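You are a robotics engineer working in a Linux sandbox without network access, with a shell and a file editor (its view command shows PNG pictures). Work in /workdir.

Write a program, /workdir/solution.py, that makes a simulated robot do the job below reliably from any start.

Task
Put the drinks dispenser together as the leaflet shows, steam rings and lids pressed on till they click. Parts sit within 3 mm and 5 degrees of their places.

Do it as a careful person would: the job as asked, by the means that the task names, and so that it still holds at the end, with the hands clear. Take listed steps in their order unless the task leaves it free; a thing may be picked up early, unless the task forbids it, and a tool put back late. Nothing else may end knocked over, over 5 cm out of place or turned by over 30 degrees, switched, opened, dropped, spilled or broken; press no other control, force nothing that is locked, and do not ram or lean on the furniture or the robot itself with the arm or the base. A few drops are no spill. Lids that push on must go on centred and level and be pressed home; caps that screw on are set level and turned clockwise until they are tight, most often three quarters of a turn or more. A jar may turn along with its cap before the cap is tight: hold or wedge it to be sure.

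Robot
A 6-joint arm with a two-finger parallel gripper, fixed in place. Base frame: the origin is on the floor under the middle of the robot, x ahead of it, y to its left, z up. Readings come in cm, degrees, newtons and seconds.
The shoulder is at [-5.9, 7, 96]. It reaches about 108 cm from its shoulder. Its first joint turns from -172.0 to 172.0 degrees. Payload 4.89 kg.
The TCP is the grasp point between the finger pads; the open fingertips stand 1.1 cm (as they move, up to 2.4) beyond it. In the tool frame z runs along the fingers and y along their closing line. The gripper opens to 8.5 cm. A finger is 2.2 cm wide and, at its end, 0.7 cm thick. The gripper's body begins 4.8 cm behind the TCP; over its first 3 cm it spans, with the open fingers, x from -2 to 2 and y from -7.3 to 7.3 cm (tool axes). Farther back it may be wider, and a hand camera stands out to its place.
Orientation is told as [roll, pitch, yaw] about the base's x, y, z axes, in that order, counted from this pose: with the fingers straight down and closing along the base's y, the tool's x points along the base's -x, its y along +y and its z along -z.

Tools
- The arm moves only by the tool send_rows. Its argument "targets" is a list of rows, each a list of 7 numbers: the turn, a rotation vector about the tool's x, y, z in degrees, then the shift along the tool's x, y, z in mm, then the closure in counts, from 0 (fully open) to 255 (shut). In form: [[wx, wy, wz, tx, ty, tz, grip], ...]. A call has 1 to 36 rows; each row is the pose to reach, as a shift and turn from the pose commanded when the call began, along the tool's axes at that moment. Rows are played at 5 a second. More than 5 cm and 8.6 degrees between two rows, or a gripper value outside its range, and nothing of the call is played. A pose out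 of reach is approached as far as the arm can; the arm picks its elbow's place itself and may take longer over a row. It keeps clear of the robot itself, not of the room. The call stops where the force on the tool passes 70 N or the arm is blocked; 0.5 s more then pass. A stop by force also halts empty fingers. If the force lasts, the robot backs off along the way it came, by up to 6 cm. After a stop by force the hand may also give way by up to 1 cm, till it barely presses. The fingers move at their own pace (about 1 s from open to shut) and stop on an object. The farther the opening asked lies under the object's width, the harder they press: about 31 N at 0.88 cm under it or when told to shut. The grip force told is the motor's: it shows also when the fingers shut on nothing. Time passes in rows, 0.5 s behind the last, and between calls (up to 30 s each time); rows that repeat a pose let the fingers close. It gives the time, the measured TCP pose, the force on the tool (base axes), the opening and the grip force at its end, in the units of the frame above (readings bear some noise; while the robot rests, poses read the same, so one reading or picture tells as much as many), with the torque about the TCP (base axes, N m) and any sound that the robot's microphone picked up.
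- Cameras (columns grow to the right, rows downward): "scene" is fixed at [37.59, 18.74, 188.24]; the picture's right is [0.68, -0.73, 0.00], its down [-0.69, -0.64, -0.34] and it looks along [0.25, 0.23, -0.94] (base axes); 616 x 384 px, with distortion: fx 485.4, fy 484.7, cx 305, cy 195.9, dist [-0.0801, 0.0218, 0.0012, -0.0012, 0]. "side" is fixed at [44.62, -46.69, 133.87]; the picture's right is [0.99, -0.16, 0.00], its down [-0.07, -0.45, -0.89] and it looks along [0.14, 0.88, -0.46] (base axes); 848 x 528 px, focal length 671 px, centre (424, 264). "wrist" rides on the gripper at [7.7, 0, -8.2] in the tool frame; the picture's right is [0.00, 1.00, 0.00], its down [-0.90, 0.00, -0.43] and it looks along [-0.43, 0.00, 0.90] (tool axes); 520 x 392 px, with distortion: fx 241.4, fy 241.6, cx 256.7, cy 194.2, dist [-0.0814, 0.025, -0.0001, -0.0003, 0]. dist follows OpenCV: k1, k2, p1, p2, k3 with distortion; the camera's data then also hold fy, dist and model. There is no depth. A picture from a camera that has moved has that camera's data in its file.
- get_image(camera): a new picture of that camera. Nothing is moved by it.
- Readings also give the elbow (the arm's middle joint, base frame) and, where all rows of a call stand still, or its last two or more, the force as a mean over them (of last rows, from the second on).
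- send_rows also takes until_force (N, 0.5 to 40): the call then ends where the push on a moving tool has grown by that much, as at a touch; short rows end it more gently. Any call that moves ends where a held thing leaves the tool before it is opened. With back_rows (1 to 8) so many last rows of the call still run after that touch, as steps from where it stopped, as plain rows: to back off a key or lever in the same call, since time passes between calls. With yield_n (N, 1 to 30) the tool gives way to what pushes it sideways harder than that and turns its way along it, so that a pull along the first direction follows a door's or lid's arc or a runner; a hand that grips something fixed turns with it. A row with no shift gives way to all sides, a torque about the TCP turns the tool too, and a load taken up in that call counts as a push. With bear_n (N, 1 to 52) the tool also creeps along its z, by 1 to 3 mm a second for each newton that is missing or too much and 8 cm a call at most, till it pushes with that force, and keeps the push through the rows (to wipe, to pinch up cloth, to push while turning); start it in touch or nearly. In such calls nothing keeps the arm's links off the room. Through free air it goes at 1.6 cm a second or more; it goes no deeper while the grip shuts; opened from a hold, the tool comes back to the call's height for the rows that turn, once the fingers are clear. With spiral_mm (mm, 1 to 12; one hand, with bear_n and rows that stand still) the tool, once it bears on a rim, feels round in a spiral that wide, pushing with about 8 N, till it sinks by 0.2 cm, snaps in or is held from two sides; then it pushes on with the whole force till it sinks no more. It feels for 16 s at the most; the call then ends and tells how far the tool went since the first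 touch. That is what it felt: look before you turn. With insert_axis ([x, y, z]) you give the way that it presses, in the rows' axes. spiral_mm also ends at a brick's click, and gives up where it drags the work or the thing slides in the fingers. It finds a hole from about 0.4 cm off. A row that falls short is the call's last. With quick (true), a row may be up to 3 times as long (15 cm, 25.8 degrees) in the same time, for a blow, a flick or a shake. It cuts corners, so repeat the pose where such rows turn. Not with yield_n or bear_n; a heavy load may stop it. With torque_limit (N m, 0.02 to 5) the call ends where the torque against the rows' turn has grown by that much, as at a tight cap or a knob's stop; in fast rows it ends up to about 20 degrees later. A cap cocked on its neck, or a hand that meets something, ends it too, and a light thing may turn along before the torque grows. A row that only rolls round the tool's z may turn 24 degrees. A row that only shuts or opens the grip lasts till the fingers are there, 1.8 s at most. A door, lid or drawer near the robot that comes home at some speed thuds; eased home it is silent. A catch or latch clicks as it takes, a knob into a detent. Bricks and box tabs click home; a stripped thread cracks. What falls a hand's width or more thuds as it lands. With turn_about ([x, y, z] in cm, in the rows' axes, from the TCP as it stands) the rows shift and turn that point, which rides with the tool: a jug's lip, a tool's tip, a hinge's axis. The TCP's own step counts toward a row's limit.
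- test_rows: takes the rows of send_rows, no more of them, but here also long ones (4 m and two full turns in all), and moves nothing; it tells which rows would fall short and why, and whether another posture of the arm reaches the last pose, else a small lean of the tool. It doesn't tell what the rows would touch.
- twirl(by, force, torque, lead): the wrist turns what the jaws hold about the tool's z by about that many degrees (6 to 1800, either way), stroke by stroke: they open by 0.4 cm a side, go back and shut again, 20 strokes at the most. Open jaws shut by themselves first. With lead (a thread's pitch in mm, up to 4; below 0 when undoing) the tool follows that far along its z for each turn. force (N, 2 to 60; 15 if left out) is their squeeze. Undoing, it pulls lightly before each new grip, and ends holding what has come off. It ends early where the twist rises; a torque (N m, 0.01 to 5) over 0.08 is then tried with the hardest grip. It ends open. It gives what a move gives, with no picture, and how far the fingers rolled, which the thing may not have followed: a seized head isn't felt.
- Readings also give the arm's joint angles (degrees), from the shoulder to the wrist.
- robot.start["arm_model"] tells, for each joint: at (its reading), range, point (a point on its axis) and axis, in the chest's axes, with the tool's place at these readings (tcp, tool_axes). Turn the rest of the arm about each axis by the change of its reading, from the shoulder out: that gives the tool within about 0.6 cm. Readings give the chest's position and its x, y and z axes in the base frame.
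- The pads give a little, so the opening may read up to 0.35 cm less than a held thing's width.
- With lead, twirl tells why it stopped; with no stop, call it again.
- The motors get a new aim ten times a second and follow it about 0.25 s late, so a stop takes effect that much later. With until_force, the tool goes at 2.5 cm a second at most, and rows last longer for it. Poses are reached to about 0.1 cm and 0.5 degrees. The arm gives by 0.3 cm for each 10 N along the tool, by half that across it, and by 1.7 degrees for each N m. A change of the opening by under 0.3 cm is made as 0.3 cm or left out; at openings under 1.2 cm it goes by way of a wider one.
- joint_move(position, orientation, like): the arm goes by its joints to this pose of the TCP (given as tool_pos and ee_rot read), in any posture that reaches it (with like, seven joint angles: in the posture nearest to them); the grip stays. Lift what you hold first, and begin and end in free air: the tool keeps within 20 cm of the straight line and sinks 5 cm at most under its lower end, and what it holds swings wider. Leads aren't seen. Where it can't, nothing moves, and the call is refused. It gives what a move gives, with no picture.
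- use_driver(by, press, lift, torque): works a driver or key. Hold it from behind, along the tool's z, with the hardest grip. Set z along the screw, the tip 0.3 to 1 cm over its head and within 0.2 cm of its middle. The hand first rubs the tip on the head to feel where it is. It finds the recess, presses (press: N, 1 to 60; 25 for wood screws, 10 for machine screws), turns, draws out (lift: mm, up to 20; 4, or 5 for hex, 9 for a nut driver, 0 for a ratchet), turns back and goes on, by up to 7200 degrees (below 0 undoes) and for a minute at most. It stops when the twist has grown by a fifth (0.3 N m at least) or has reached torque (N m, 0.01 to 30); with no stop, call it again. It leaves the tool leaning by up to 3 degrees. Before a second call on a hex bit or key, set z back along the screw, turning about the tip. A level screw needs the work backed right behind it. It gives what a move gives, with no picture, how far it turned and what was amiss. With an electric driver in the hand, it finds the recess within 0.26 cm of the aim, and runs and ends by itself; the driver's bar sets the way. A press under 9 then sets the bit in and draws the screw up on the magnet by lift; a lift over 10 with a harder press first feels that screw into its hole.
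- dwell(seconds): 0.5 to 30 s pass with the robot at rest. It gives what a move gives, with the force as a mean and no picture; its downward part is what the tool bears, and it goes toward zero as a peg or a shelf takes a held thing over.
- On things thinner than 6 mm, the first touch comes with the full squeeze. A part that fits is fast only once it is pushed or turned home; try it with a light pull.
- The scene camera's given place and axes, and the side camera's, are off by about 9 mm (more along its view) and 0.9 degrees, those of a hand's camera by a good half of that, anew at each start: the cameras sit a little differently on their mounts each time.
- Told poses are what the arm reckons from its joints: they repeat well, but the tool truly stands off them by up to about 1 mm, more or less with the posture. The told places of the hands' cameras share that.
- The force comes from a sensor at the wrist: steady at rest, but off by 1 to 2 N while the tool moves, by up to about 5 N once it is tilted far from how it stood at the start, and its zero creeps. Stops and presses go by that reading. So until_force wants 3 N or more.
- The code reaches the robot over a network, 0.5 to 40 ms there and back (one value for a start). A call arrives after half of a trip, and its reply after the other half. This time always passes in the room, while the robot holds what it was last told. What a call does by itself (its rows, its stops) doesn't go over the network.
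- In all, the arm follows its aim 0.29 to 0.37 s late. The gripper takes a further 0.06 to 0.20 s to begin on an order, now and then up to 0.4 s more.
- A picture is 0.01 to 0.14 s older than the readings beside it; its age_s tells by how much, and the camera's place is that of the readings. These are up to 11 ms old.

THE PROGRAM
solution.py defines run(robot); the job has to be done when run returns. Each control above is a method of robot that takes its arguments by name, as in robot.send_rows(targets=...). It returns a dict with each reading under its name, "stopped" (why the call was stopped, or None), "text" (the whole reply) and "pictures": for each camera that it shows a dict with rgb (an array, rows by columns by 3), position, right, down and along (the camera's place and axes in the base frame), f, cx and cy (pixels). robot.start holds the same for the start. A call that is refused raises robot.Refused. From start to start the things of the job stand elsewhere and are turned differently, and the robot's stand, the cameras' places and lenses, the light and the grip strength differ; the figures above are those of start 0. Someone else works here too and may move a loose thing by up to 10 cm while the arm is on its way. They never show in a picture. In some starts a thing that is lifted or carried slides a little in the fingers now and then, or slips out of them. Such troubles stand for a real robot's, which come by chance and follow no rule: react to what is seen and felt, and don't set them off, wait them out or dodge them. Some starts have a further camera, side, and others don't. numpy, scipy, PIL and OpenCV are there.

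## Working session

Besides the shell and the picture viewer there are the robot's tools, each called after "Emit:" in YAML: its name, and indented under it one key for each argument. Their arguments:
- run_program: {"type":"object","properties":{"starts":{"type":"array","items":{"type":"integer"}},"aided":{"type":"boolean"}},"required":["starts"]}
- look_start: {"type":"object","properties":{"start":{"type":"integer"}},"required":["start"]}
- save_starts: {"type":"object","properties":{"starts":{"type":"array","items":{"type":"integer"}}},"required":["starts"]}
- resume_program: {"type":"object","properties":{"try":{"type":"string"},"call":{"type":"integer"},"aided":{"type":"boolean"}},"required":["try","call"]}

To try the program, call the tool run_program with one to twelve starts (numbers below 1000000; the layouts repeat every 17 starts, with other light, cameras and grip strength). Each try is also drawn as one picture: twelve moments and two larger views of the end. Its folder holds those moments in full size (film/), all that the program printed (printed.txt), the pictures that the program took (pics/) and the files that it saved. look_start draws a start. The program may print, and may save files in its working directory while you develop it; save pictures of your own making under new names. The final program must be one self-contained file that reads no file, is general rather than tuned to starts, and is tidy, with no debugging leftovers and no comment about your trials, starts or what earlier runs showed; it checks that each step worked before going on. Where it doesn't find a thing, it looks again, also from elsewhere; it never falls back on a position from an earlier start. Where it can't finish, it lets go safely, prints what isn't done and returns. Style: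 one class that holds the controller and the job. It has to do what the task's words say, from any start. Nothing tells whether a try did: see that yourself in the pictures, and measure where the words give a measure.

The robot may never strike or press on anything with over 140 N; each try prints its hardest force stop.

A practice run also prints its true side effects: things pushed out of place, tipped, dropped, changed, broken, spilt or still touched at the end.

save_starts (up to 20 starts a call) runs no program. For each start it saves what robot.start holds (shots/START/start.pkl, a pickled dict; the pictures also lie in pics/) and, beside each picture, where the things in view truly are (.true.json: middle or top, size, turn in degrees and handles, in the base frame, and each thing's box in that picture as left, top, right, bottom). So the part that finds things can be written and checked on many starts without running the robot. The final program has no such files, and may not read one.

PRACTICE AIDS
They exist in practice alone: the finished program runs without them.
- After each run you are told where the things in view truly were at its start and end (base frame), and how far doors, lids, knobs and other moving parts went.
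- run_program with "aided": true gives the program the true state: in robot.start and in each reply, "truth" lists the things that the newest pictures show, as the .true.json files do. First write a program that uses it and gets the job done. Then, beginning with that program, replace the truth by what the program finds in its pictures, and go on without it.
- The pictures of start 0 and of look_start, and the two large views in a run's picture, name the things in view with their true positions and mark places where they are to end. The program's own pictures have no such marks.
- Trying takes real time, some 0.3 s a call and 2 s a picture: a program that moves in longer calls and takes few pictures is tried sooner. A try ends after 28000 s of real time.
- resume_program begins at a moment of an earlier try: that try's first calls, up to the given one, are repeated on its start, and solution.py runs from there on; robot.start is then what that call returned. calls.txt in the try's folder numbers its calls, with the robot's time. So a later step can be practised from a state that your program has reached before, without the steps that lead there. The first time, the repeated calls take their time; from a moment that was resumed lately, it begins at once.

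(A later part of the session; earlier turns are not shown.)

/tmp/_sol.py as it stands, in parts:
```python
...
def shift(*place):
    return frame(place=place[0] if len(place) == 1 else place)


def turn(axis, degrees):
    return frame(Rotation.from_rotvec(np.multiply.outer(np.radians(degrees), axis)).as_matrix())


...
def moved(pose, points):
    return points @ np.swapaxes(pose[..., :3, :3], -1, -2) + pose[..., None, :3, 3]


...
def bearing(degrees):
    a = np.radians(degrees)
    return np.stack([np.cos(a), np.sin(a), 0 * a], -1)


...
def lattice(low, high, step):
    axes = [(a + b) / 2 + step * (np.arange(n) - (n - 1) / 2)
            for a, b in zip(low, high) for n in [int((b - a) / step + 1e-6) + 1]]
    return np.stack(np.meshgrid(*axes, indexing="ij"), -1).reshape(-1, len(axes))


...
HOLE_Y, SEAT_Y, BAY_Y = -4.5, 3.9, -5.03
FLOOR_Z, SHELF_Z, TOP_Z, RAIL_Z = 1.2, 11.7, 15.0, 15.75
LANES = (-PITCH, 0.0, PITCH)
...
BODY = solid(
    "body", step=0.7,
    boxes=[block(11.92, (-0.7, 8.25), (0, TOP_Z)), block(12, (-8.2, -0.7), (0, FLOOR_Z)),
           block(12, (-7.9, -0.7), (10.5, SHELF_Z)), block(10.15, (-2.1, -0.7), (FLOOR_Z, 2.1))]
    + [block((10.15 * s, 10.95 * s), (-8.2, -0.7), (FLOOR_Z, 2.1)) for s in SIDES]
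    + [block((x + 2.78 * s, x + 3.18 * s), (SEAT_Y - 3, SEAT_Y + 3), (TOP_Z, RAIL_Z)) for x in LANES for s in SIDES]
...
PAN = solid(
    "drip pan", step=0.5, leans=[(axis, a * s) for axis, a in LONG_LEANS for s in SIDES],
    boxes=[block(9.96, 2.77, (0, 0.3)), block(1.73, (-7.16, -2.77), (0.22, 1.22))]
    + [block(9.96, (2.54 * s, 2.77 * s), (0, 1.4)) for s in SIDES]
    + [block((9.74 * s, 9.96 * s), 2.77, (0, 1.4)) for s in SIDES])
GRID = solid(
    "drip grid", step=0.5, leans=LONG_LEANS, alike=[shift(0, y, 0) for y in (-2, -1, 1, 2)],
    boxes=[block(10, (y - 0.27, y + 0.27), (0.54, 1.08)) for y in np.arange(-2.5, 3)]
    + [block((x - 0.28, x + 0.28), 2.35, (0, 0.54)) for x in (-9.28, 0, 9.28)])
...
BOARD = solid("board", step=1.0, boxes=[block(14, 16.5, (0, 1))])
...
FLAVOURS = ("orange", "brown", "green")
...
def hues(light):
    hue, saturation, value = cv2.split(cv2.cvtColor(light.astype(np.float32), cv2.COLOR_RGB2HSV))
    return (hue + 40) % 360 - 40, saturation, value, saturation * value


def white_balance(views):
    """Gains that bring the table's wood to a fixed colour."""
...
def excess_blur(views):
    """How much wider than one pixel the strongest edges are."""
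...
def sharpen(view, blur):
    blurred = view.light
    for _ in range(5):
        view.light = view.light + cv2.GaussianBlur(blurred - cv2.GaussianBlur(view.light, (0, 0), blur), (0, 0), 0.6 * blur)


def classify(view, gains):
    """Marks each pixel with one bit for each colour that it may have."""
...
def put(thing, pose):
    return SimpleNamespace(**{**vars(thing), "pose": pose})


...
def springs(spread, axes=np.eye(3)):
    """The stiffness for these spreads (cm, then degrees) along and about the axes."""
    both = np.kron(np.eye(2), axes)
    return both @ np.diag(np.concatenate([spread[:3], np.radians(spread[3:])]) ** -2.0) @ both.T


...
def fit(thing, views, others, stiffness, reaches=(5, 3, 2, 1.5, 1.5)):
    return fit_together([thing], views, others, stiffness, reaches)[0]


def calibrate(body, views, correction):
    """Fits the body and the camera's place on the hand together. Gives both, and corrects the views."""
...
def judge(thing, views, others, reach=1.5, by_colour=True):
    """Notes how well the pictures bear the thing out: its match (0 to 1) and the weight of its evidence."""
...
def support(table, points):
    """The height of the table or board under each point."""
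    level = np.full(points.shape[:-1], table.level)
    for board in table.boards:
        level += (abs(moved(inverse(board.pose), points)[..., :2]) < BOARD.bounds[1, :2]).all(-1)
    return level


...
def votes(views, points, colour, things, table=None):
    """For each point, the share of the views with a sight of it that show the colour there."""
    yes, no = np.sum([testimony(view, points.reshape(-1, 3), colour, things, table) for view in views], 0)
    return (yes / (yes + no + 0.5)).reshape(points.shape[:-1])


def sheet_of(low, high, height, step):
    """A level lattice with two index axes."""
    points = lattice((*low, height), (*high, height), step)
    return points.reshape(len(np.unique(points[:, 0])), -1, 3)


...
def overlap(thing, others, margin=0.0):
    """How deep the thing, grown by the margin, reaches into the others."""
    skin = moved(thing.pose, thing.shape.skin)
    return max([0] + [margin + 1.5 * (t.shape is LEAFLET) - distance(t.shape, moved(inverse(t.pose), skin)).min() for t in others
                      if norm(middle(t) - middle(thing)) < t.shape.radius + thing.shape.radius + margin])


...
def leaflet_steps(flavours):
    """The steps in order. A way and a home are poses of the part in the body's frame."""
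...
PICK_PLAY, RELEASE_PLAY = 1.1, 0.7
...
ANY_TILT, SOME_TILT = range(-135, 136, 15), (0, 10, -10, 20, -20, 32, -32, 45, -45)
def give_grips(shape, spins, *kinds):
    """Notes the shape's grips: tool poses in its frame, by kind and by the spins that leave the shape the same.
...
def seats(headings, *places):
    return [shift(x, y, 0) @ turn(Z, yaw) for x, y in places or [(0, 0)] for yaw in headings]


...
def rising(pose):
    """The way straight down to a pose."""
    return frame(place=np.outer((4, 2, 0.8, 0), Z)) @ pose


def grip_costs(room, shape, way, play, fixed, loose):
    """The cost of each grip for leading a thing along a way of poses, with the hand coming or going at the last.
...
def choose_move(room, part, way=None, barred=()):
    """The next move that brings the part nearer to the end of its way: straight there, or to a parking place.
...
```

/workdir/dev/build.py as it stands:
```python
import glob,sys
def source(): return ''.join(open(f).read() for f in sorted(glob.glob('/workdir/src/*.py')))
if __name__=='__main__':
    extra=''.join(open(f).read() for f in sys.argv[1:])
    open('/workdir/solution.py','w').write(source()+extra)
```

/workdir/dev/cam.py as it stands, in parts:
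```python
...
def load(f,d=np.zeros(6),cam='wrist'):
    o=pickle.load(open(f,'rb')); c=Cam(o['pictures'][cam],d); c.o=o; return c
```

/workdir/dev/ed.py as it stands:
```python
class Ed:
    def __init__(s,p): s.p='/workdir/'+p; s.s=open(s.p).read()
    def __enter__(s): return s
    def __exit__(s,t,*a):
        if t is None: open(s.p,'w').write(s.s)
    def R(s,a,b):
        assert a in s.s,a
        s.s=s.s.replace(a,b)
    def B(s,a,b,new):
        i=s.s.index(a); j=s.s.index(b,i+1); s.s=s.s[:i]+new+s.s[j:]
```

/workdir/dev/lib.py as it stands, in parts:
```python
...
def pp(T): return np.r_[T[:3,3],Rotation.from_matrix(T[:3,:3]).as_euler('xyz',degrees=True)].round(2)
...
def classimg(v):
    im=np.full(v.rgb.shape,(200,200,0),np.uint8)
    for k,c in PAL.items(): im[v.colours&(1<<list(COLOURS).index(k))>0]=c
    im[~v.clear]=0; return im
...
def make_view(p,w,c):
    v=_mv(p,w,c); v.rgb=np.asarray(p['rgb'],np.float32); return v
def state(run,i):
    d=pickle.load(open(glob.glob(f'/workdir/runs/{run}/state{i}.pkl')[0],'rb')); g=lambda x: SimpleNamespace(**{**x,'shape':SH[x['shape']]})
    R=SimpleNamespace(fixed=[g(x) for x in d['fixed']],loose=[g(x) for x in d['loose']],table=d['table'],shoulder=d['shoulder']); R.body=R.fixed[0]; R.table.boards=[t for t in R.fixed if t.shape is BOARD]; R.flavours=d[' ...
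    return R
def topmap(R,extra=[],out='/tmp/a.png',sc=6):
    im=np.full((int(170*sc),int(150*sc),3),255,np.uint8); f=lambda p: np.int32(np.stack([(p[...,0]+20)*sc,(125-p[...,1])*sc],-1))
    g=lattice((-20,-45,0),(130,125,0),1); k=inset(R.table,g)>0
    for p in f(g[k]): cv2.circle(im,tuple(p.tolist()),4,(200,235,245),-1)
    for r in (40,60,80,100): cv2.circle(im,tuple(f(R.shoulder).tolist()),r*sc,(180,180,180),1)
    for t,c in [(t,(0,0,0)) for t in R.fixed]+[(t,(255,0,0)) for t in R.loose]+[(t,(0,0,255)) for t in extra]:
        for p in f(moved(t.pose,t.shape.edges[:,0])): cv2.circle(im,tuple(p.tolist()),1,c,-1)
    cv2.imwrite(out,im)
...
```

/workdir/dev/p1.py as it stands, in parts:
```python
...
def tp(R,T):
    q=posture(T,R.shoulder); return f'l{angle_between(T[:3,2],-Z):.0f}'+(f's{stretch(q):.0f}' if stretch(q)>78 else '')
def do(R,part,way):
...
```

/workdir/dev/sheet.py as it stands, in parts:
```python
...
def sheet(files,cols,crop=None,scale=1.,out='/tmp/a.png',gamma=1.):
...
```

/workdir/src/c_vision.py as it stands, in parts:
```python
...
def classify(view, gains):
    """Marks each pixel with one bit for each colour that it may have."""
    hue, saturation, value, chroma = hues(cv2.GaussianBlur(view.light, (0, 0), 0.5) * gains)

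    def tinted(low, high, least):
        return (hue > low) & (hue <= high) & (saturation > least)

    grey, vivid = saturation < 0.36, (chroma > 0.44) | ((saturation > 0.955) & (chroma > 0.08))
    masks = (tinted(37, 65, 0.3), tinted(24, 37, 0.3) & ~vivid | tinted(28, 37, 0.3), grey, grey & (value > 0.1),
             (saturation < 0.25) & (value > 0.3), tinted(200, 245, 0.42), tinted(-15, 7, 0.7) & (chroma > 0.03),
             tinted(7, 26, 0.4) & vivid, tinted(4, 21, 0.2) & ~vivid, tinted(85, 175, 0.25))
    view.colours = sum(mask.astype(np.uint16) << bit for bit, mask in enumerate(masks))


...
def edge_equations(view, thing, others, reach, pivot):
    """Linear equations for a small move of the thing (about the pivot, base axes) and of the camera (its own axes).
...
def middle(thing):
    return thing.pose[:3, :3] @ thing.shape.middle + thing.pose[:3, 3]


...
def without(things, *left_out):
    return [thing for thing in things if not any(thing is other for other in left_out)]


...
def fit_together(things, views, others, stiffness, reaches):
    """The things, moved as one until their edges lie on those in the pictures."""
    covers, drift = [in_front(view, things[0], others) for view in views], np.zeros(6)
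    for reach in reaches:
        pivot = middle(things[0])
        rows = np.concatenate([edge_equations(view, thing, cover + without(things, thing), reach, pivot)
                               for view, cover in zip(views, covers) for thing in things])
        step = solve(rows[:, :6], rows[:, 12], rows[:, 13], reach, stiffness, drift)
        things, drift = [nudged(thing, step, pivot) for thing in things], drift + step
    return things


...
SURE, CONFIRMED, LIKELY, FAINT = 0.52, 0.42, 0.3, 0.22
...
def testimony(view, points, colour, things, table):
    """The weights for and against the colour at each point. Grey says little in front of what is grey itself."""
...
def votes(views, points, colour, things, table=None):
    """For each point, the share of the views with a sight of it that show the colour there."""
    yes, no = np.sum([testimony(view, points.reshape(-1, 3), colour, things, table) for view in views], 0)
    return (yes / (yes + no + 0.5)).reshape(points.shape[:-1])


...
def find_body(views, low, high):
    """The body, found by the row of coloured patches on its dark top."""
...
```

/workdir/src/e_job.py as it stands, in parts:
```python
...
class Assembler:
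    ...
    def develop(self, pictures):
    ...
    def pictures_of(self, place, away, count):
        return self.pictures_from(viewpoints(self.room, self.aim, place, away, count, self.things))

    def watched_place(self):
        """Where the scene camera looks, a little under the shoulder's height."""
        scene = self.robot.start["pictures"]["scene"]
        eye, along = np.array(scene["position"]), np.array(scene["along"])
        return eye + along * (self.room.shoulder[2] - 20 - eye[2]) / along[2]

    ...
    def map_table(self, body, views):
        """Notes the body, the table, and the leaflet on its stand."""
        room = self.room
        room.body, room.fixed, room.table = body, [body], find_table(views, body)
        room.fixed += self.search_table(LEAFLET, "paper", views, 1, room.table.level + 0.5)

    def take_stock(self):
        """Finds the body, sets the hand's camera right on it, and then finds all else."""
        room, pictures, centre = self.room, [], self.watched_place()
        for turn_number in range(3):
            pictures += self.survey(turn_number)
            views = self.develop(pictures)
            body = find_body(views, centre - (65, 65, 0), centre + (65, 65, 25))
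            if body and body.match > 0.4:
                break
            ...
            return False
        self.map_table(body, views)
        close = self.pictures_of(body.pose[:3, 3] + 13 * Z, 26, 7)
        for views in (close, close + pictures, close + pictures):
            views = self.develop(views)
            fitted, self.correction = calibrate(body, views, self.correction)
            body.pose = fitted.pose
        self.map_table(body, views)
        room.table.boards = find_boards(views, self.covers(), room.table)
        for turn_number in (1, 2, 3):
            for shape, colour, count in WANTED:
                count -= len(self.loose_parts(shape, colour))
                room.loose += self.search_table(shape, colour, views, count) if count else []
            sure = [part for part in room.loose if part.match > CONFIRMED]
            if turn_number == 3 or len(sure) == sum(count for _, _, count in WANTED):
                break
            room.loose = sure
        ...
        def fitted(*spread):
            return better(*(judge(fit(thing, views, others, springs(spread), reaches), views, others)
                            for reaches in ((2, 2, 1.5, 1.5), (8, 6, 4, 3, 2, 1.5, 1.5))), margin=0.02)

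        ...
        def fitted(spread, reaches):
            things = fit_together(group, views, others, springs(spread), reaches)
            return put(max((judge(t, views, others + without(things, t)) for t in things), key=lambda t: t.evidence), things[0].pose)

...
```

View /tmp/a.png

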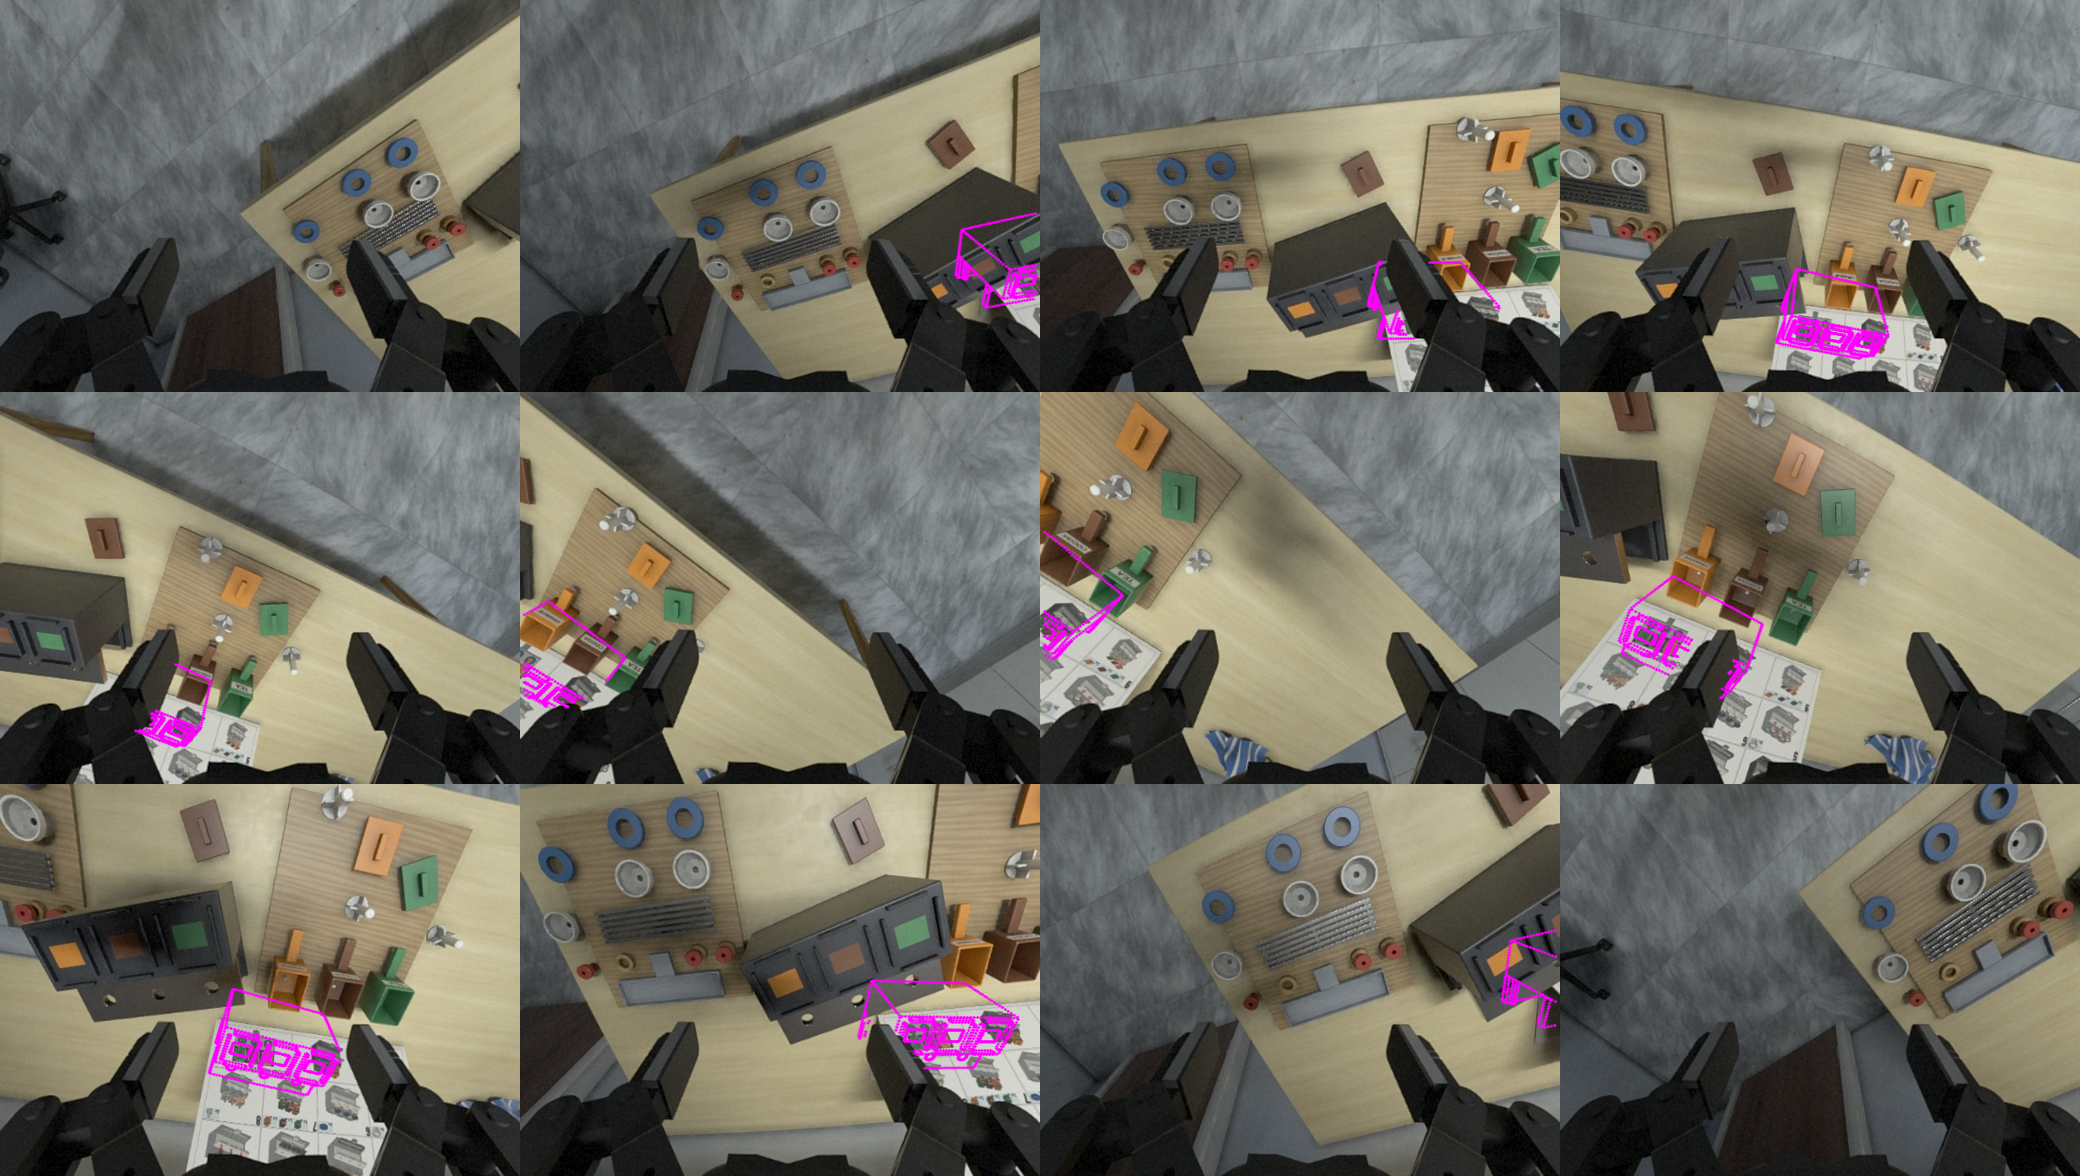

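```bash
cd /workdir/dev && cat > w6.py <<'EOF'
from lib import *
def survey(run,n=12):
    d='/workdir/runs/'+run
    fs=sorted(glob.glob(d+'/pics/*wrist.png'),key=lambda p:int(p.split('/')[-1].split('_')[0]))[1:1+n]
    V=[]
    for f in fs:
        p=json.load(open(f[:-3]+'json')); p['rgb']=cv2.imread(f)[:,:,::-1]; V.append(make_view(p,8.5,np.eye(4)))
    gains,blur=white_balance(V),excess_blur(V)
    for v in V: classify(v,gains); sharpen(v,blur)
    sc=json.load(open(d+'/pics/000_scene.json'))
    eye,along=np.array(sc['position']),np.array(sc['along']); c=eye+along*(76-eye[2])/along[2]
    return V,c
if __name__=='__main__':
    views,c=survey('029_start66'); low,high=c-(65,65,0),c+(65,65,25)
    grid = np.stack([sheet_of(low[:2], high[:2], z, 1.2) for z in np.arange(low[2], high[2], 1.5)])
    green = ndimage.gaussian_filter(votes(views, grid, "green", []), 0.7)
    peaks = (green == ndimage.maximum_filter(green, 3)) & (green > 0.1)
    patches = np.array([(x, SEAT_Y, TOP_Z) for x in LANES])
    dark = np.concatenate([lattice((-11.7, y, z), (11.7, y, z), 3.9) for y, z in ((7.2, TOP_Z), (0.5, TOP_Z), (-3, SHELF_Z), (-7, SHELF_Z))])
    for place,g in zip(grid[peaks][np.argsort(-green[peaks])[:20]],np.sort(green[peaks])[::-1]):
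        poses = np.concatenate([shift(place) @ turn(Z, np.arange(0, 360, 3)) @ shift(-patch) for patch in patches])
        a,b=votes(views, moved(poses, patches), " ".join(FLAVOURS), []).mean(1), votes(views, moved(poses, dark), "grey", []).mean(1)
        m=a*b**3; i=m.argmax(); pose=poses[i]; out=''
        for body in (pose, pose @ shift(patches[1]) @ turn(Z, 180) @ shift(-patches[1])):
            body = SimpleNamespace(shape=BODY, colour="grey", pose=body)
            body = judge(fit(body, views, [], springs((3, 3, 3, 0.02, 0.02, 10)), (12, 9, 7, 5, 4, 3)),views,[],4); out+=f' | {body.match:.2f} {body.evidence:.1f} {pp(body.pose)[[0,1,2,5]]}'
        print(place,f'{g:.2f} {a[i]:.2f} {b[i]:.2f} {m[i]:.3f}',pp(pose)[[0,1,2,5]],out)
    sheet([classimg(v) for v in (views[2],views[8],views[9])],3)
EOF
python w6.py
```

```text
[30.21 75.88 76.  ] 0.92 0.62 0.26 0.011 [ 27.15  67.71  61.   -84.  ]  | 0.19 -4.5 [ 27.04  67.76  60.87 -82.83] | 0.17 -7.0 [34.82 68.77 60.92 97.31]
[45.81 91.48 79.  ] 0.91 0.56 0.50 0.070 [  50.99   98.49   64.   -153.  ]  | 0.28 2.6 [  50.8    98.31   64.11 -152.46] | 0.29 3.5 [54.36 91.66 64.05 27.53]
[61.41 61.48 88.  ] 0.67 0.83 0.72 0.312 [ 70.11  60.95  73.   150.  ]  | 0.43 13.3 [ 69.45  61.1   73.44 153.26] | 0.28 2.3 [ 66.04  54.2   73.32 -26.37]
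[72.21 84.28 79.  ] 0.53 0.56 0.83 0.319 [ 70.33  92.79  64.   129.  ]  | 0.45 14.6 [ 70.36  92.7   64.21 125.7 ] | 0.37 10.4 [ 63.87  87.93  64.38 -51.41]
[ 53.01 116.68  91.  ] 0.39 0.36 0.62 0.086 [ 55.64 108.36  76.    81.  ]  | 0.49 11.1 [ 55.42 107.83  76.5   81.33] | 0.27 1.1 [  48.39  110.     76.2  -100.78]
[ 45.81  56.68 100.  ] 0.38 0.42 0.39 0.026 [ 54.51  56.15  85.   150.  ]  | 0.17 -4.1 [ 54.46  55.97  85.12 149.65] | 0.15 -5.8 [ 50.53  49.32  85.08 -30.36]
[  8.61 107.08 100.  ] 0.36 0.22 0.30 0.006 [ 3.8 99.8 85.  30. ]  | 0.08 -6.8 [  3.18 101.24  83.74  26.73] | 0.12 -3.0 [  -0.49  108.31   83.83 -155.6 ]
[61.41 95.08 80.5 ] 0.35 0.61 0.84 0.354 [ 69.68  92.32  65.5  135.  ]  | 0.45 13.9 [ 69.51  92.22  65.61 132.05] | 0.37 10.6 [ 63.74  86.97  65.59 -45.11]
[ 38.61  79.48 100.  ] 0.34 0.55 0.50 0.069 [ 46.55  75.87  85.   129.  ]  | 0.23 -1.3 [ 46.95  75.85  84.72 127.91] | 0.20 -3.2 [ 40.65  71.06  84.76 -52.07]
[ 50.61 111.88  92.5 ] 0.33 0.22 0.69 0.074 [ 57.34 106.34  77.5  114.  ]  | 0.46 8.8 [ 57.46 107.12  77.02 116.05] | 0.38 7.5 [ 50.43 103.54  77.08 -64.73]
[20.61 65.08 95.5 ] 0.32 0.13 0.60 0.029 [12.44 62.01 80.5  -6.  ]  | 0.24 -0.3 [12.54 61.9  80.8  -6.04] | 0.20 -2.5 [ 13.35  69.75  80.67 174.62]
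[ 23.01  66.28 100.  ] 0.30 0.36 0.44 0.031 [  14.49   64.4    85.   -141.  ]  | 0.22 -1.4 [  14.43   64.31   85.16 -141.09] | 0.24 -0.4 [19.33 58.23 85.04 38.45]
[35.01 59.08 97.  ] 0.29 0.36 0.37 0.018 [ 37.77  50.8   82.   -45.  ]  | 0.17 -4.3 [ 37.63  50.86  82.11 -43.48] | 0.13 -6.8 [ 43.04  56.39  82.17 135.87]
[  5.01 116.68  95.5 ] 0.28 0.22 0.37 0.011 [  -0.43  109.86   80.5  -102.  ]  | 0.08 -5.5 [  -0.42  109.84   80.38 -102.05] | 0.06 -7.8 [  7.77 107.44  81.3   79.4 ]
[121.41  97.48  77.5 ] 0.28 0.36 0.80 0.179 [113.47 101.08  62.5  -51.  ]  | 0.19 -3.6 [115.18 102.7   61.2  -50.38] | 0.19 -2.4 [121.07 107.12  61.73 118.23]
[ 35.01  56.68 100.  ] 0.26 0.36 0.40 0.024 [26.84 53.61 85.   -6.  ]  | 0.24 -0.4 [26.79 53.67 85.06 -6.19] | 0.22 -1.8 [ 27.64  61.48  84.97 173.61]
[47.01 77.08 94.  ] 0.26 0.30 0.67 0.088 [ 55.17  80.14  79.   174.  ]  | 0.31 3.5 [ 55.01  80.01  79.08 174.82] | 0.29 2.6 [54.27 72.33 79.12 -5.36]
[ 11.01 109.48  98.5 ] 0.26 0.22 0.37 0.011 [   3.99  104.3    83.5  -117.  ]  | 0.07 -5.9 [   4.51  103.05   84.01 -118.53] | 0.04 -9.0 [ 11.17 100.63  83.81  62.4 ]
[  8.61 110.68  97.  ] 0.26 0.44 0.40 0.029 [  8.81 114.57  82.   177.  ]  | 0.14 -3.1 [  8.85 112.14  83.47 174.77] | 0.08 -7.1 [  7.86 105.51  82.91  -4.89]
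[ 42.21  66.28 100.  ] 0.26 0.36 0.50 0.045 [  48.42   72.4    85.   -162.  ]  | 0.24 -0.8 [  48.46   72.46   84.94 -162.11] | 0.22 -1.9 [50.82 65.06 85.   17.62]
```

View /tmp/a.png

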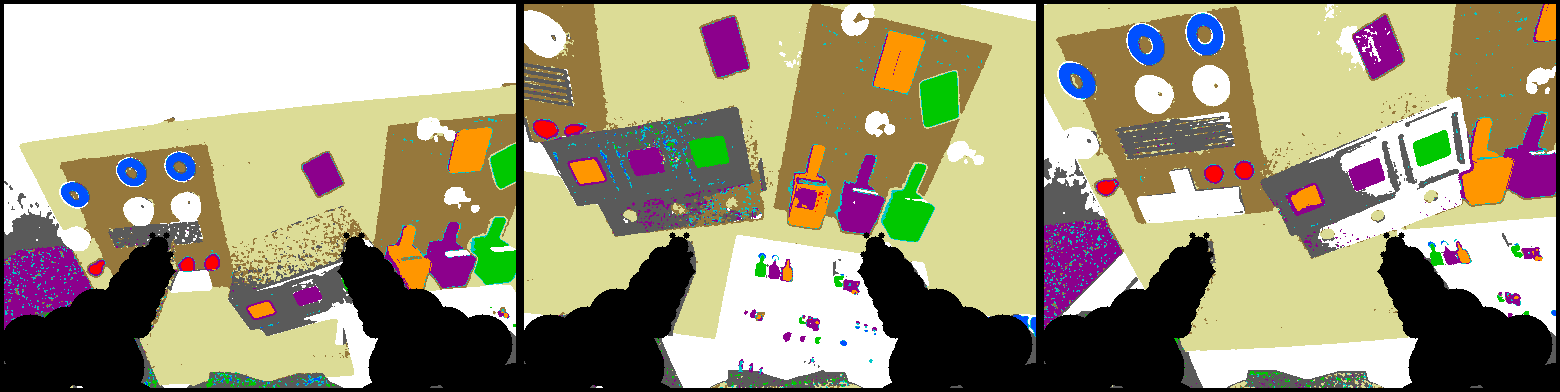

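```bash
cd /workdir/dev && grep -n '"grey"' ../src/*.py | cut -c1-170 && cat > w7.py <<'EOF'
from w6 import *
COLOURS=COLOURS+('dark',)
import lib
def cands(views,low,high):
    grid = np.stack([sheet_of(low[:2], high[:2], z, 1.2) for z in np.arange(low[2], high[2], 1.5)])
    green = ndimage.gaussian_filter(votes(views, grid, "green", []), 0.7)
    peaks = (green == ndimage.maximum_filter(green, 3)) & (green > 0.1)
    patches = np.array([(x, SEAT_Y, TOP_Z) for x in LANES])
    dark = np.concatenate([lattice((-11.7, y, z), (11.7, y, z), 3.9) for y, z in ((7.2, TOP_Z), (0.5, TOP_Z), (-3, SHELF_Z), (-7, SHELF_Z))])
    found = []
    for rank,place in enumerate(grid[peaks][np.argsort(-green[peaks])[:20]]):
        poses = np.concatenate([shift(place) @ turn(Z, np.arange(0, 360, 3)) @ shift(-patch) for patch in patches])
        merit = (votes(views, moved(poses, patches), " ".join(FLAVOURS), []).mean(1) * votes(views, moved(poses, dark), "dark", []).mean(1) ** 3)
        found.append((merit.max(), poses[merit.argmax()],rank))
    bodies = []
    for m, pose,rank in sorted(found, key=lambda f: -f[0])[:4]:
        B=[]
        for body in (pose, pose @ shift(patches[1]) @ turn(Z, 180) @ shift(-patches[1])):
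            body = SimpleNamespace(shape=BODY, colour="dark", pose=body,merit=m,rank=rank)
            body = fit(body, views, [], springs((3, 3, 3, 0.02, 0.02, 10)), (12, 9, 7, 5, 4, 3))
            B.append(judge(body, views, [], 4))
        b=max(B,key=lambda b:b.match); b.other=min(x.match for x in B); bodies.append(b)
    return bodies
lib.COLOURS=COLOURS
seen={}
for d in sorted(glob.glob('/workdir/runs/02[4-9]_start*')): seen[int(d.split('start')[1])]=d.split('/')[-1]
runs=[r for n,r in sorted(seen.items(),reverse=True)][int(sys.argv[1])::2]
for run in runs:
    try: views,c=survey(run)
    except Exception as e: print(run,'ERR',e); continue
    gains=white_balance(views) if 0 else None
    for v in views: v.colours|=(v.val<0.3).astype(np.uint16)<<10
    B=cands(views,c-(65,65,0),c+(65,65,25)); b=max(B,key=lambda b:b.match); out=''
    for t in B:
        out+=f' | r{t.rank} {t.merit:.2f} m{t.match:.2f}/{t.other:.2f} z{t.pose[2,3]:.0f}'
    f,corr=calibrate(b,views,np.eye(4)); judge(f,views,[])
    print(run,f'cal{f.match:.2f} z{f.pose[2,3]:.1f}',out,flush=True)
EOF
python - <<'EOF'
import re
s=open('/workdir/dev/w6.py').read()
s=s.replace("for v in V: classify(v,gains); sharpen(v,blur)","for v in V: classify(v,gains); v.val=hues(cv2.GaussianBlur(v.light,(0,0),.5)*gains)[2]; sharpen(v,blur)")
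open('/workdir/dev/w6.py','w').write(s)
EOF
(timeout 550 python w7.py 0 > /tmp/o0.txt 2>&1 &  timeout 550 python w7.py 1 > /tmp/o1.txt 2>&1; wait); cat /tmp/o0.txt /tmp/o1.txt
```

```text
../src/c_vision.py:5:COLOURS = ("table", "board", "grey", "white", "paper", "blue", "red", "orange", "brown", "green")
../src/c_vision.py:275:    if table and colour in ("grey", "white"):
../src/c_vision.py:306:                 * votes(views, moved(poses, dark), "grey", []).mean(1) ** 3)
../src/c_vision.py:311:            body = SimpleNamespace(shape=BODY, colour="grey", pose=body)
../src/c_vision.py:346:    worth = [sightings(view, around, "grey", things)[1].mean() / norm(view.pose[:3, 3] - place) for view in views]
../src/d_planning.py:14:    return ([Step(PAN, "grey", bay @ frame(place=[(0, -7, 2.2), (0, -1, 1.4), (0, -1, 0.05), (0, 0, 0.05)]), bay, False),
../src/d_planning.py:15:             Step(GRID, "grey", bay @ frame(place=[(0, -9.5, 2.6), (0, -3, 2.3), (0, -3, 1.4)]), bay @ shift(0, 0, 0.9), False)]
../src/e_job.py:11:          + [(RING, "blue", 3), (NOZZLE, "red", 3), (PAN, "grey", 1), (GRID, "grey", 1), (FUNNEL, "white", 3),
029_start73 cal0.67 z73.0  | r2 0.36 m0.63/0.46 z73 | r16 0.07 m0.23/0.21 z83 | r0 0.05 m0.30/0.29 z61 | r15 0.03 m0.23/0.20 z79
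029_start70 cal0.72 z75.9  | r3 0.49 m0.79/0.58 z76 | r18 0.08 m0.21/0.19 z69 | r19 0.06 m0.22/0.20 z67 | r2 0.03 m0.27/0.26 z68
029_start67 cal0.71 z73.0  | r3 0.32 m0.82/0.69 z73 | r11 0.28 m0.18/0.18 z82 | r13 0.27 m0.20/0.19 z80 | r15 0.22 m0.22/0.18 z73
029_start65 cal0.71 z72.2  | r2 0.43 m0.69/0.59 z72 | r14 0.27 m0.11/0.10 z76 | r6 0.26 m0.14/0.13 z67 | r16 0.25 m0.11/0.11 z78
028_start62 cal0.69 z74.2  | r4 0.19 m0.67/0.56 z74 | r3 0.09 m0.25/0.22 z61 | r1 0.05 m0.26/0.24 z67 | r2 0.05 m0.26/0.23 z65
028_start59 cal0.70 z74.7  | r3 0.37 m0.69/0.58 z75 | r1 0.06 m0.26/0.25 z65 | r4 0.04 m0.25/0.24 z66 | r10 0.04 m0.23/0.21 z85
029_start54 cal0.72 z72.9  | r3 0.30 m0.78/0.62 z73 | r13 0.13 m0.22/0.20 z61 | r18 0.06 m0.28/0.23 z81 | r1 0.05 m0.23/0.22 z61
028_start52 cal0.66 z73.2  | r3 0.44 m0.77/0.66 z73 | r4 0.10 m0.32/0.32 z64 | r2 0.09 m0.32/0.30 z61 | r10 0.05 m0.23/0.22 z60
027_start50 cal0.72 z73.6  | r2 0.34 m0.78/0.65 z74 | r3 0.08 m0.29/0.29 z65 | r17 0.06 m0.13/0.13 z85 | r6 0.05 m0.22/0.20 z85
027_start46 cal0.69 z73.7  | r2 0.37 m0.66/0.56 z73 | r14 0.07 m0.32/0.27 z84 | r3 0.07 m0.31/0.30 z64 | r0 0.06 m0.34/0.31 z64
027_start41 cal0.72 z73.7  | r3 0.42 m0.58/0.50 z74 | r12 0.18 m0.15/0.10 z65 | r5 0.17 m0.11/0.07 z67 | r18 0.14 m0.11/0.08 z70
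027_start39 cal0.63 z74.8  | r2 0.36 m0.69/0.50 z75 | r13 0.14 m0.22/0.17 z66 | r0 0.05 m0.31/0.29 z64 | r19 0.04 m0.17/0.15 z83
027_start37 cal0.65 z74.0  | r2 0.25 m0.72/0.56 z74 | r9 0.13 m0.21/0.18 z61 | r0 0.05 m0.22/0.20 z61 | r12 0.04 m0.24/0.20 z82
027_start34 cal0.70 z74.3  | r3 0.32 m0.73/0.60 z75 | r4 0.09 m0.34/0.32 z67 | r2 0.06 m0.30/0.27 z61 | r8 0.04 m0.24/0.20 z85
026_start29 cal0.64 z74.5  | r2 0.25 m0.73/0.57 z75 | r9 0.08 m0.27/0.26 z80 | r19 0.06 m0.27/0.25 z82 | r6 0.05 m0.27/0.23 z85
026_start20 cal0.73 z74.6  | r2 0.22 m0.76/0.62 z75 | r14 0.09 m0.28/0.24 z61 | r13 0.04 m0.22/0.17 z85 | r18 0.04 m0.26/0.22 z82
024_start14 cal0.68 z73.4  | r3 0.33 m0.72/0.60 z74 | r2 0.10 m0.22/0.21 z61 | r4 0.08 m0.26/0.26 z66 | r19 0.05 m0.19/0.18 z84
026_start12 cal0.66 z74.5  | r2 0.24 m0.66/0.54 z75 | r10 0.08 m0.28/0.25 z81 | r4 0.05 m0.27/0.26 z66 | r13 0.04 m0.26/0.24 z82
024_start6 cal0.68 z73.7  | r2 0.39 m0.79/0.58 z73 | r13 0.19 m0.25/0.23 z67 | r11 0.13 m0.24/0.21 z71 | r17 0.07 m0.22/0.19 z75
029_start72 cal0.72 z74.6  | r2 0.28 m0.76/0.58 z75 | r9 0.04 m0.23/0.20 z82 | r1 0.03 m0.28/0.26 z66 | r3 0.01 m0.22/0.21 z66
029_start68 cal0.70 z73.6  | r4 0.43 m0.72/0.61 z73 | r9 0.25 m0.10/0.09 z83 | r13 0.24 m0.10/0.08 z85 | r5 0.12 m0.31/0.30 z64
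029_start66 cal0.73 z73.6  | r2 0.50 m0.58/0.44 z73 | r14 0.11 m0.11/0.10 z63 | r3 0.07 m0.35/0.32 z64 | r5 0.06 m0.25/0.21 z85
028_start64 cal0.71 z75.4  | r4 0.36 m0.70/0.59 z76 | r3 0.08 m0.29/0.26 z64 | r2 0.06 m0.30/0.28 z67 | r5 0.06 m0.33/0.33 z67
029_start61 cal0.67 z74.6  | r3 0.38 m0.73/0.63 z75 | r4 0.07 m0.38/0.36 z66 | r2 0.04 m0.32/0.29 z61 | r1 0.03 m0.29/0.27 z66
028_start58 cal0.70 z73.6  | r3 0.37 m0.72/0.61 z74 | r2 0.06 m0.31/0.29 z61 | r0 0.05 m0.31/0.29 z63 | r4 0.04 m0.31/0.30 z64
028_start53 cal0.67 z73.1  | r2 0.40 m0.78/0.62 z73 | r18 0.15 m0.20/0.16 z62 | r4 0.14 m0.21/0.20 z60 | r11 0.10 m0.26/0.23 z74
029_start51 cal0.73 z73.7  | r2 0.39 m0.73/0.64 z74 | r12 0.22 m0.26/0.24 z85 | r14 0.17 m0.23/0.22 z72 | r13 0.15 m0.19/0.15 z73
027_start49 cal0.71 z73.9  | r3 0.54 m0.79/0.54 z74 | r11 0.16 m0.11/0.06 z68 | r16 0.13 m0.10/0.06 z73 | r2 0.09 m0.30/0.27 z61
027_start43 cal0.71 z74.8  | r2 0.33 m0.71/0.55 z75 | r1 0.05 m0.27/0.24 z66 | r12 0.04 m0.28/0.25 z85 | r14 0.03 m0.25/0.23 z85
027_start40 cal0.72 z74.0  | r3 0.33 m0.73/0.55 z74 | r2 0.10 m0.22/0.20 z63 | r19 0.06 m0.23/0.19 z80 | r0 0.03 m0.25/0.23 z66
027_start38 cal0.74 z73.8  | r2 0.32 m0.76/0.60 z74 | r1 0.03 m0.29/0.25 z64 | r15 0.01 m0.24/0.24 z85 | r0 0.01 m0.18/0.16 z62
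027_start35 cal0.63 z73.5  | r3 0.38 m0.73/0.56 z73 | r16 0.15 m0.35/0.31 z84 | r12 0.12 m0.28/0.23 z66 | r10 0.10 m0.49/0.48 z65
026_start32 cal0.70 z73.4  | r4 0.44 m0.70/0.52 z74 | r3 0.15 m0.37/0.33 z61 | r5 0.08 m0.36/0.36 z65 | r2 0.08 m0.38/0.33 z64
026_start22 cal0.61 z74.5  | r2 0.37 m0.68/0.46 z75 | r0 0.03 m0.27/0.24 z64 | r18 0.03 m0.19/0.17 z85 | r5 0.03 m0.18/0.16 z85
026_start15 cal0.74 z73.0  | r3 0.50 m0.71/0.49 z73 | r2 0.09 m0.31/0.26 z61 | r4 0.06 m0.33/0.32 z64 | r13 0.05 m0.28/0.28 z63
024_start13 cal0.70 z74.0  | r3 0.32 m0.77/0.64 z74 | r2 0.09 m0.29/0.27 z61 | r4 0.06 m0.33/0.32 z65 | r9 0.04 m0.21/0.18 z85
024_start8 cal0.68 z73.6  | r3 0.36 m0.76/0.64 z74 | r1 0.05 m0.31/0.31 z61 | r4 0.04 m0.28/0.28 z65 | r0 0.04 m0.30/0.29 z64
024_start4 cal0.76 z73.8  | r3 0.32 m0.72/0.57 z74 | r12 0.05 m0.14/0.13 z67 | r1 0.04 m0.29/0.26 z62 | r11 0.04 m0.14/0.12 z71
```

```bash
cd /workdir/dev && cat > /tmp/e3.py <<'EOF'
from ed import Ed
with Ed('src/c_vision.py') as e:
    e.R('''"grey", "white", "paper", "blue",''','''"grey", "white", "paper", "dark", "blue",''')
    e.R('''             (saturation < 0.25) & (value > 0.3), tinted(200, 245, 0.42), tinted(-15, 7, 0.7) & (chroma > 0.03),
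''','''             (saturation < 0.25) & (value > 0.3), value < 0.3, tinted(200, 245, 0.42), tinted(-15, 7, 0.7) & (chroma > 0.03),
''')
    e.R('''moved(poses, dark), "grey", [])''','''moved(poses, dark), "dark", [])''')
    e.R('''SimpleNamespace(shape=BODY, colour="grey", pose=body)''','''SimpleNamespace(shape=BODY, colour="dark", pose=body)''')
    e.R('''        rows = np.concatenate([edge_equations(view, thing, cover + without(things, thing), reach, pivot)
                               for view, cover in zip(views, covers) for thing in things])
''','''        rows = np.concatenate([np.zeros((0, 14))] + [edge_equations(view, thing, cover + without(things, thing), reach, pivot)
                                                     for view, cover in zip(views, covers) for thing in things])
''')
    e.R('''    yes, no = np.sum([testimony(view, points.reshape(-1, 3), colour, things, table) for view in views], 0)
''','''    flat = points.reshape(-1, 3)
    yes, no = sum((np.array(testimony(view, flat, colour, things, table)) for view in views), np.zeros((2, len(flat))))
''')
with Ed('src/e_job.py') as e:
    e.B('''    def take_stock(self):''','''        room.table.boards = find_boards''','''    def find_dispenser(self):
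        """Finds the body from above, and sets the hand's camera right on it from close by. Gives all views, or none."""
        pictures, centre = [], self.watched_place()
        for turn_number in range(3):
            pictures += self.survey(turn_number)
            views = self.develop(pictures)
            body = find_body(views, centre - (65, 65, 0), centre + (65, 65, 25))
            if body and judge(calibrate(body, views, self.correction)[0], views, []).match > SURE:
                body.colour = "dark grey"
                self.map_table(body, self.develop(pictures))
                close = self.pictures_of(body.pose[:3, 3] + 13 * Z, 26, 7)
                if len(close) > 2:
                    for views in map(self.develop, (close, close + pictures, close + pictures)):
                        fitted, self.correction = calibrate(body, views, self.correction)
                        body.pose = fitted.pose
                    return views
        return []

    def take_stock(self):
        """Finds the body and then all else. Tells whether the body is there."""
        room, views = self.room, self.find_dispenser()
        if not views:
            return False
        body = room.body
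        self.map_table(body, views)
''')
EOF
PYTHONPATH=. python /tmp/e3.py && cat > w8.py <<'EOF'
from lib import *
src=open('p1.py').read(); exec(src[src.index('def tp('):src.index("if __name__")])
R=state('029_start72',0); part=next(t for t in R.loose if t.shape is PAN); part.pose=shift(np.array([93.56,38.19,75.69])-middle(part))@part.pose; S=leaflet_steps(R.flavours)
topmap(R)
lo=without(R.loose,part)
for name,fx,l in (('all',R.fixed,lo),('nofixed',[],lo),('noloose',R.fixed,[]),('none',[],[])):
    c=grip_costs(R,PAN,rising(part.pose),PICK_PLAY,fx,l)[:,0]; print(name,c[PAN.widths<4].min(),c[PAN.widths>4].min())
for t in R.fixed:
    c=grip_costs(R,PAN,rising(part.pose),PICK_PLAY,[t],[])[:,0]; print(t.shape.name,c[PAN.widths<4].min(),c[PAN.widths>4].min())
m=choose_move(R,part,R.body.pose@S[0].way); print(m and (m.cost,m.final,[b.shape.name for b in m.blockers]))
print(do(R,part,R.body.pose@S[0].way))
EOF
python w8.py
```

```text
all inf inf
nofixed 0.8448107531460067 5.236458953903355
noloose inf inf
none 0.8448107531460067 5.236458953903355
body 0.8448107531460067 inf
leaflet 0.8448107531460067 5.236458953903355
board 0.8448107531460067 5.236458953903355
board 2.033806713882811 6.42548043087665
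holder 0.8448107531460067 5.236458953903355
holder 0.8448107531460067 6.5410245682164865
holder inf 5.236458953903355
None
FAILpick
```

View /tmp/a.png

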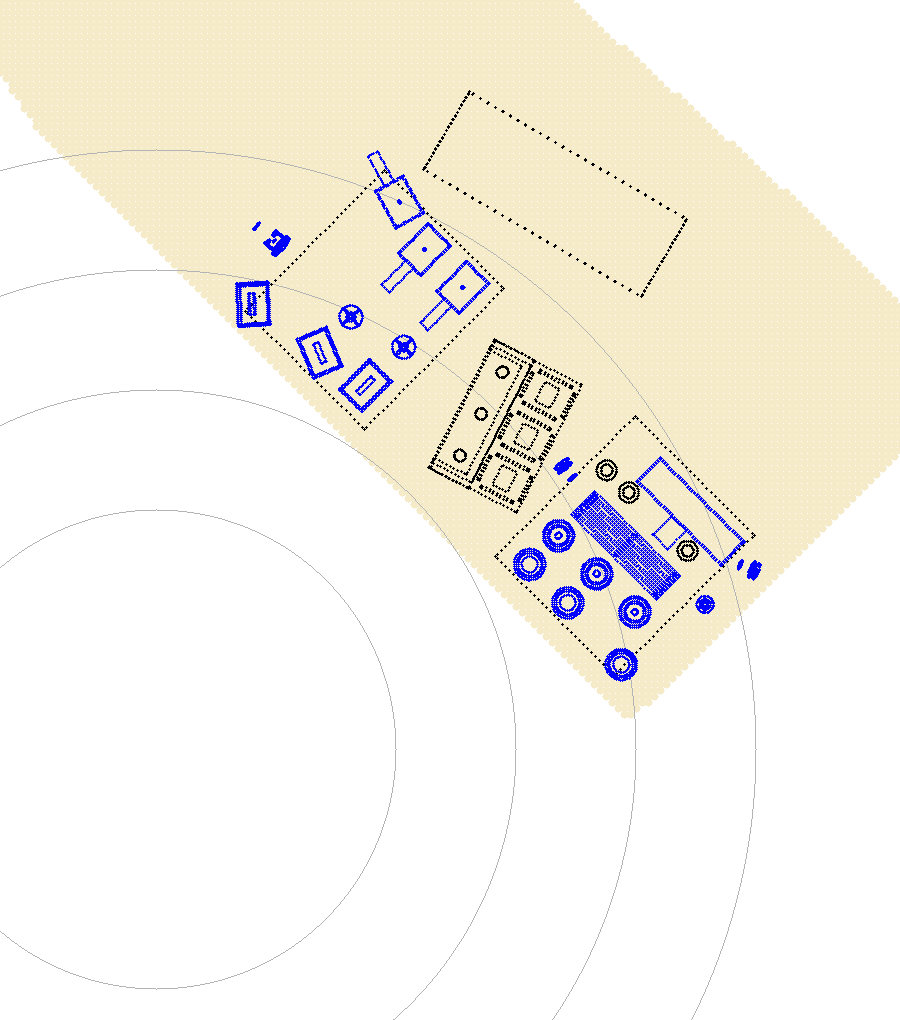

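```bash
cd /workdir/dev && cat > mc1.py <<'EOF'
from lib import *
src=open('p1.py').read(); exec(src[src.index('def tp('):src.index("if __name__")])
seen={}
for d in sorted(glob.glob('/workdir/runs/02[4-9]_start*')):
    if os.path.exists(d+'/state2.pkl') if (os:=__import__('os')) else 0: seen[int(d.split('start')[1])%17]=d.split('/')[-1]
which={'pan':(PAN,0),'grid':(GRID,1)}[sys.argv[1]]; shape,i=which
if shape is PAN:
    give_grips(PAN, 1, (3.5, seats((90, 270), (0, -5.9), (0, -5.0)), (0.2,), SOME_TILT, 0),
           (5.6, seats((0, 180), (4, 0), (-4, 0), (7, 0), (-7, 0)), (0.2,), range(-60, 61, 20), 3),
           (4.62, seats((0,180),(0,-4.85)),(0.45,),SOME_TILT,2),(0.25,seats((90,270),(9.85,0),(-9.85,0)),(0.45,),SOME_TILT,4))
rng=np.random.default_rng(0); tot=0; stats={}
for L,run in sorted(seen.items()):
    R=state(run,i); part=next(t for t in R.loose if t.shape is shape); p0=part.pose; lo=without(R.loose,part); out=''; n=0
    for k in range(400):
        d=rng.uniform(2,10)*bearing(rng.uniform(0,360)); part.pose=shift(d)@p0
        if overlap(part,[t for t in R.fixed+lo if t.shape is not BOARD],0.2)>0 or support(R.table,middle(part)[None])[0]!=support(R.table,middle(put(part,p0))[None])[0]: continue
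        c=grip_costs(R,shape,rising(part.pose),PICK_PLAY,R.fixed,lo).min(1); n+=1
        key=tuple(' -+'[int(m<20)+int(np.isfinite(m))] for w in np.unique(shape.widths) for m in [c[shape.widths==w].min()]); stats[key]=stats.get(key,0)+1
        if n>=12: break
print(np.unique(shape.widths)); [print(k,v) for k,v in sorted(stats.items(),key=lambda x:-x[1])]
EOF
(python mc1.py pan > /tmp/o0.txt 2>&1 & python mc1.py grid > /tmp/o1.txt 2>&1; wait); cat /tmp/o0.txt /tmp/o1.txt
```

```text
[0.25 3.5  4.62 5.6 ]
('+', '+', '+', '+') 102
('+', '+', '+', ' ') 45
('+', ' ', '+', '+') 25
('+', '+', ' ', ' ') 17
('+', '+', ' ', '+') 5
('+', '-', '+', '+') 3
('+', '+', '-', '+') 3
('+', ' ', '+', ' ') 2
('+', '+', '-', ' ') 1
('+', '-', ' ', ' ') 1
[5.6]
('+',) 190
('-',) 14
```

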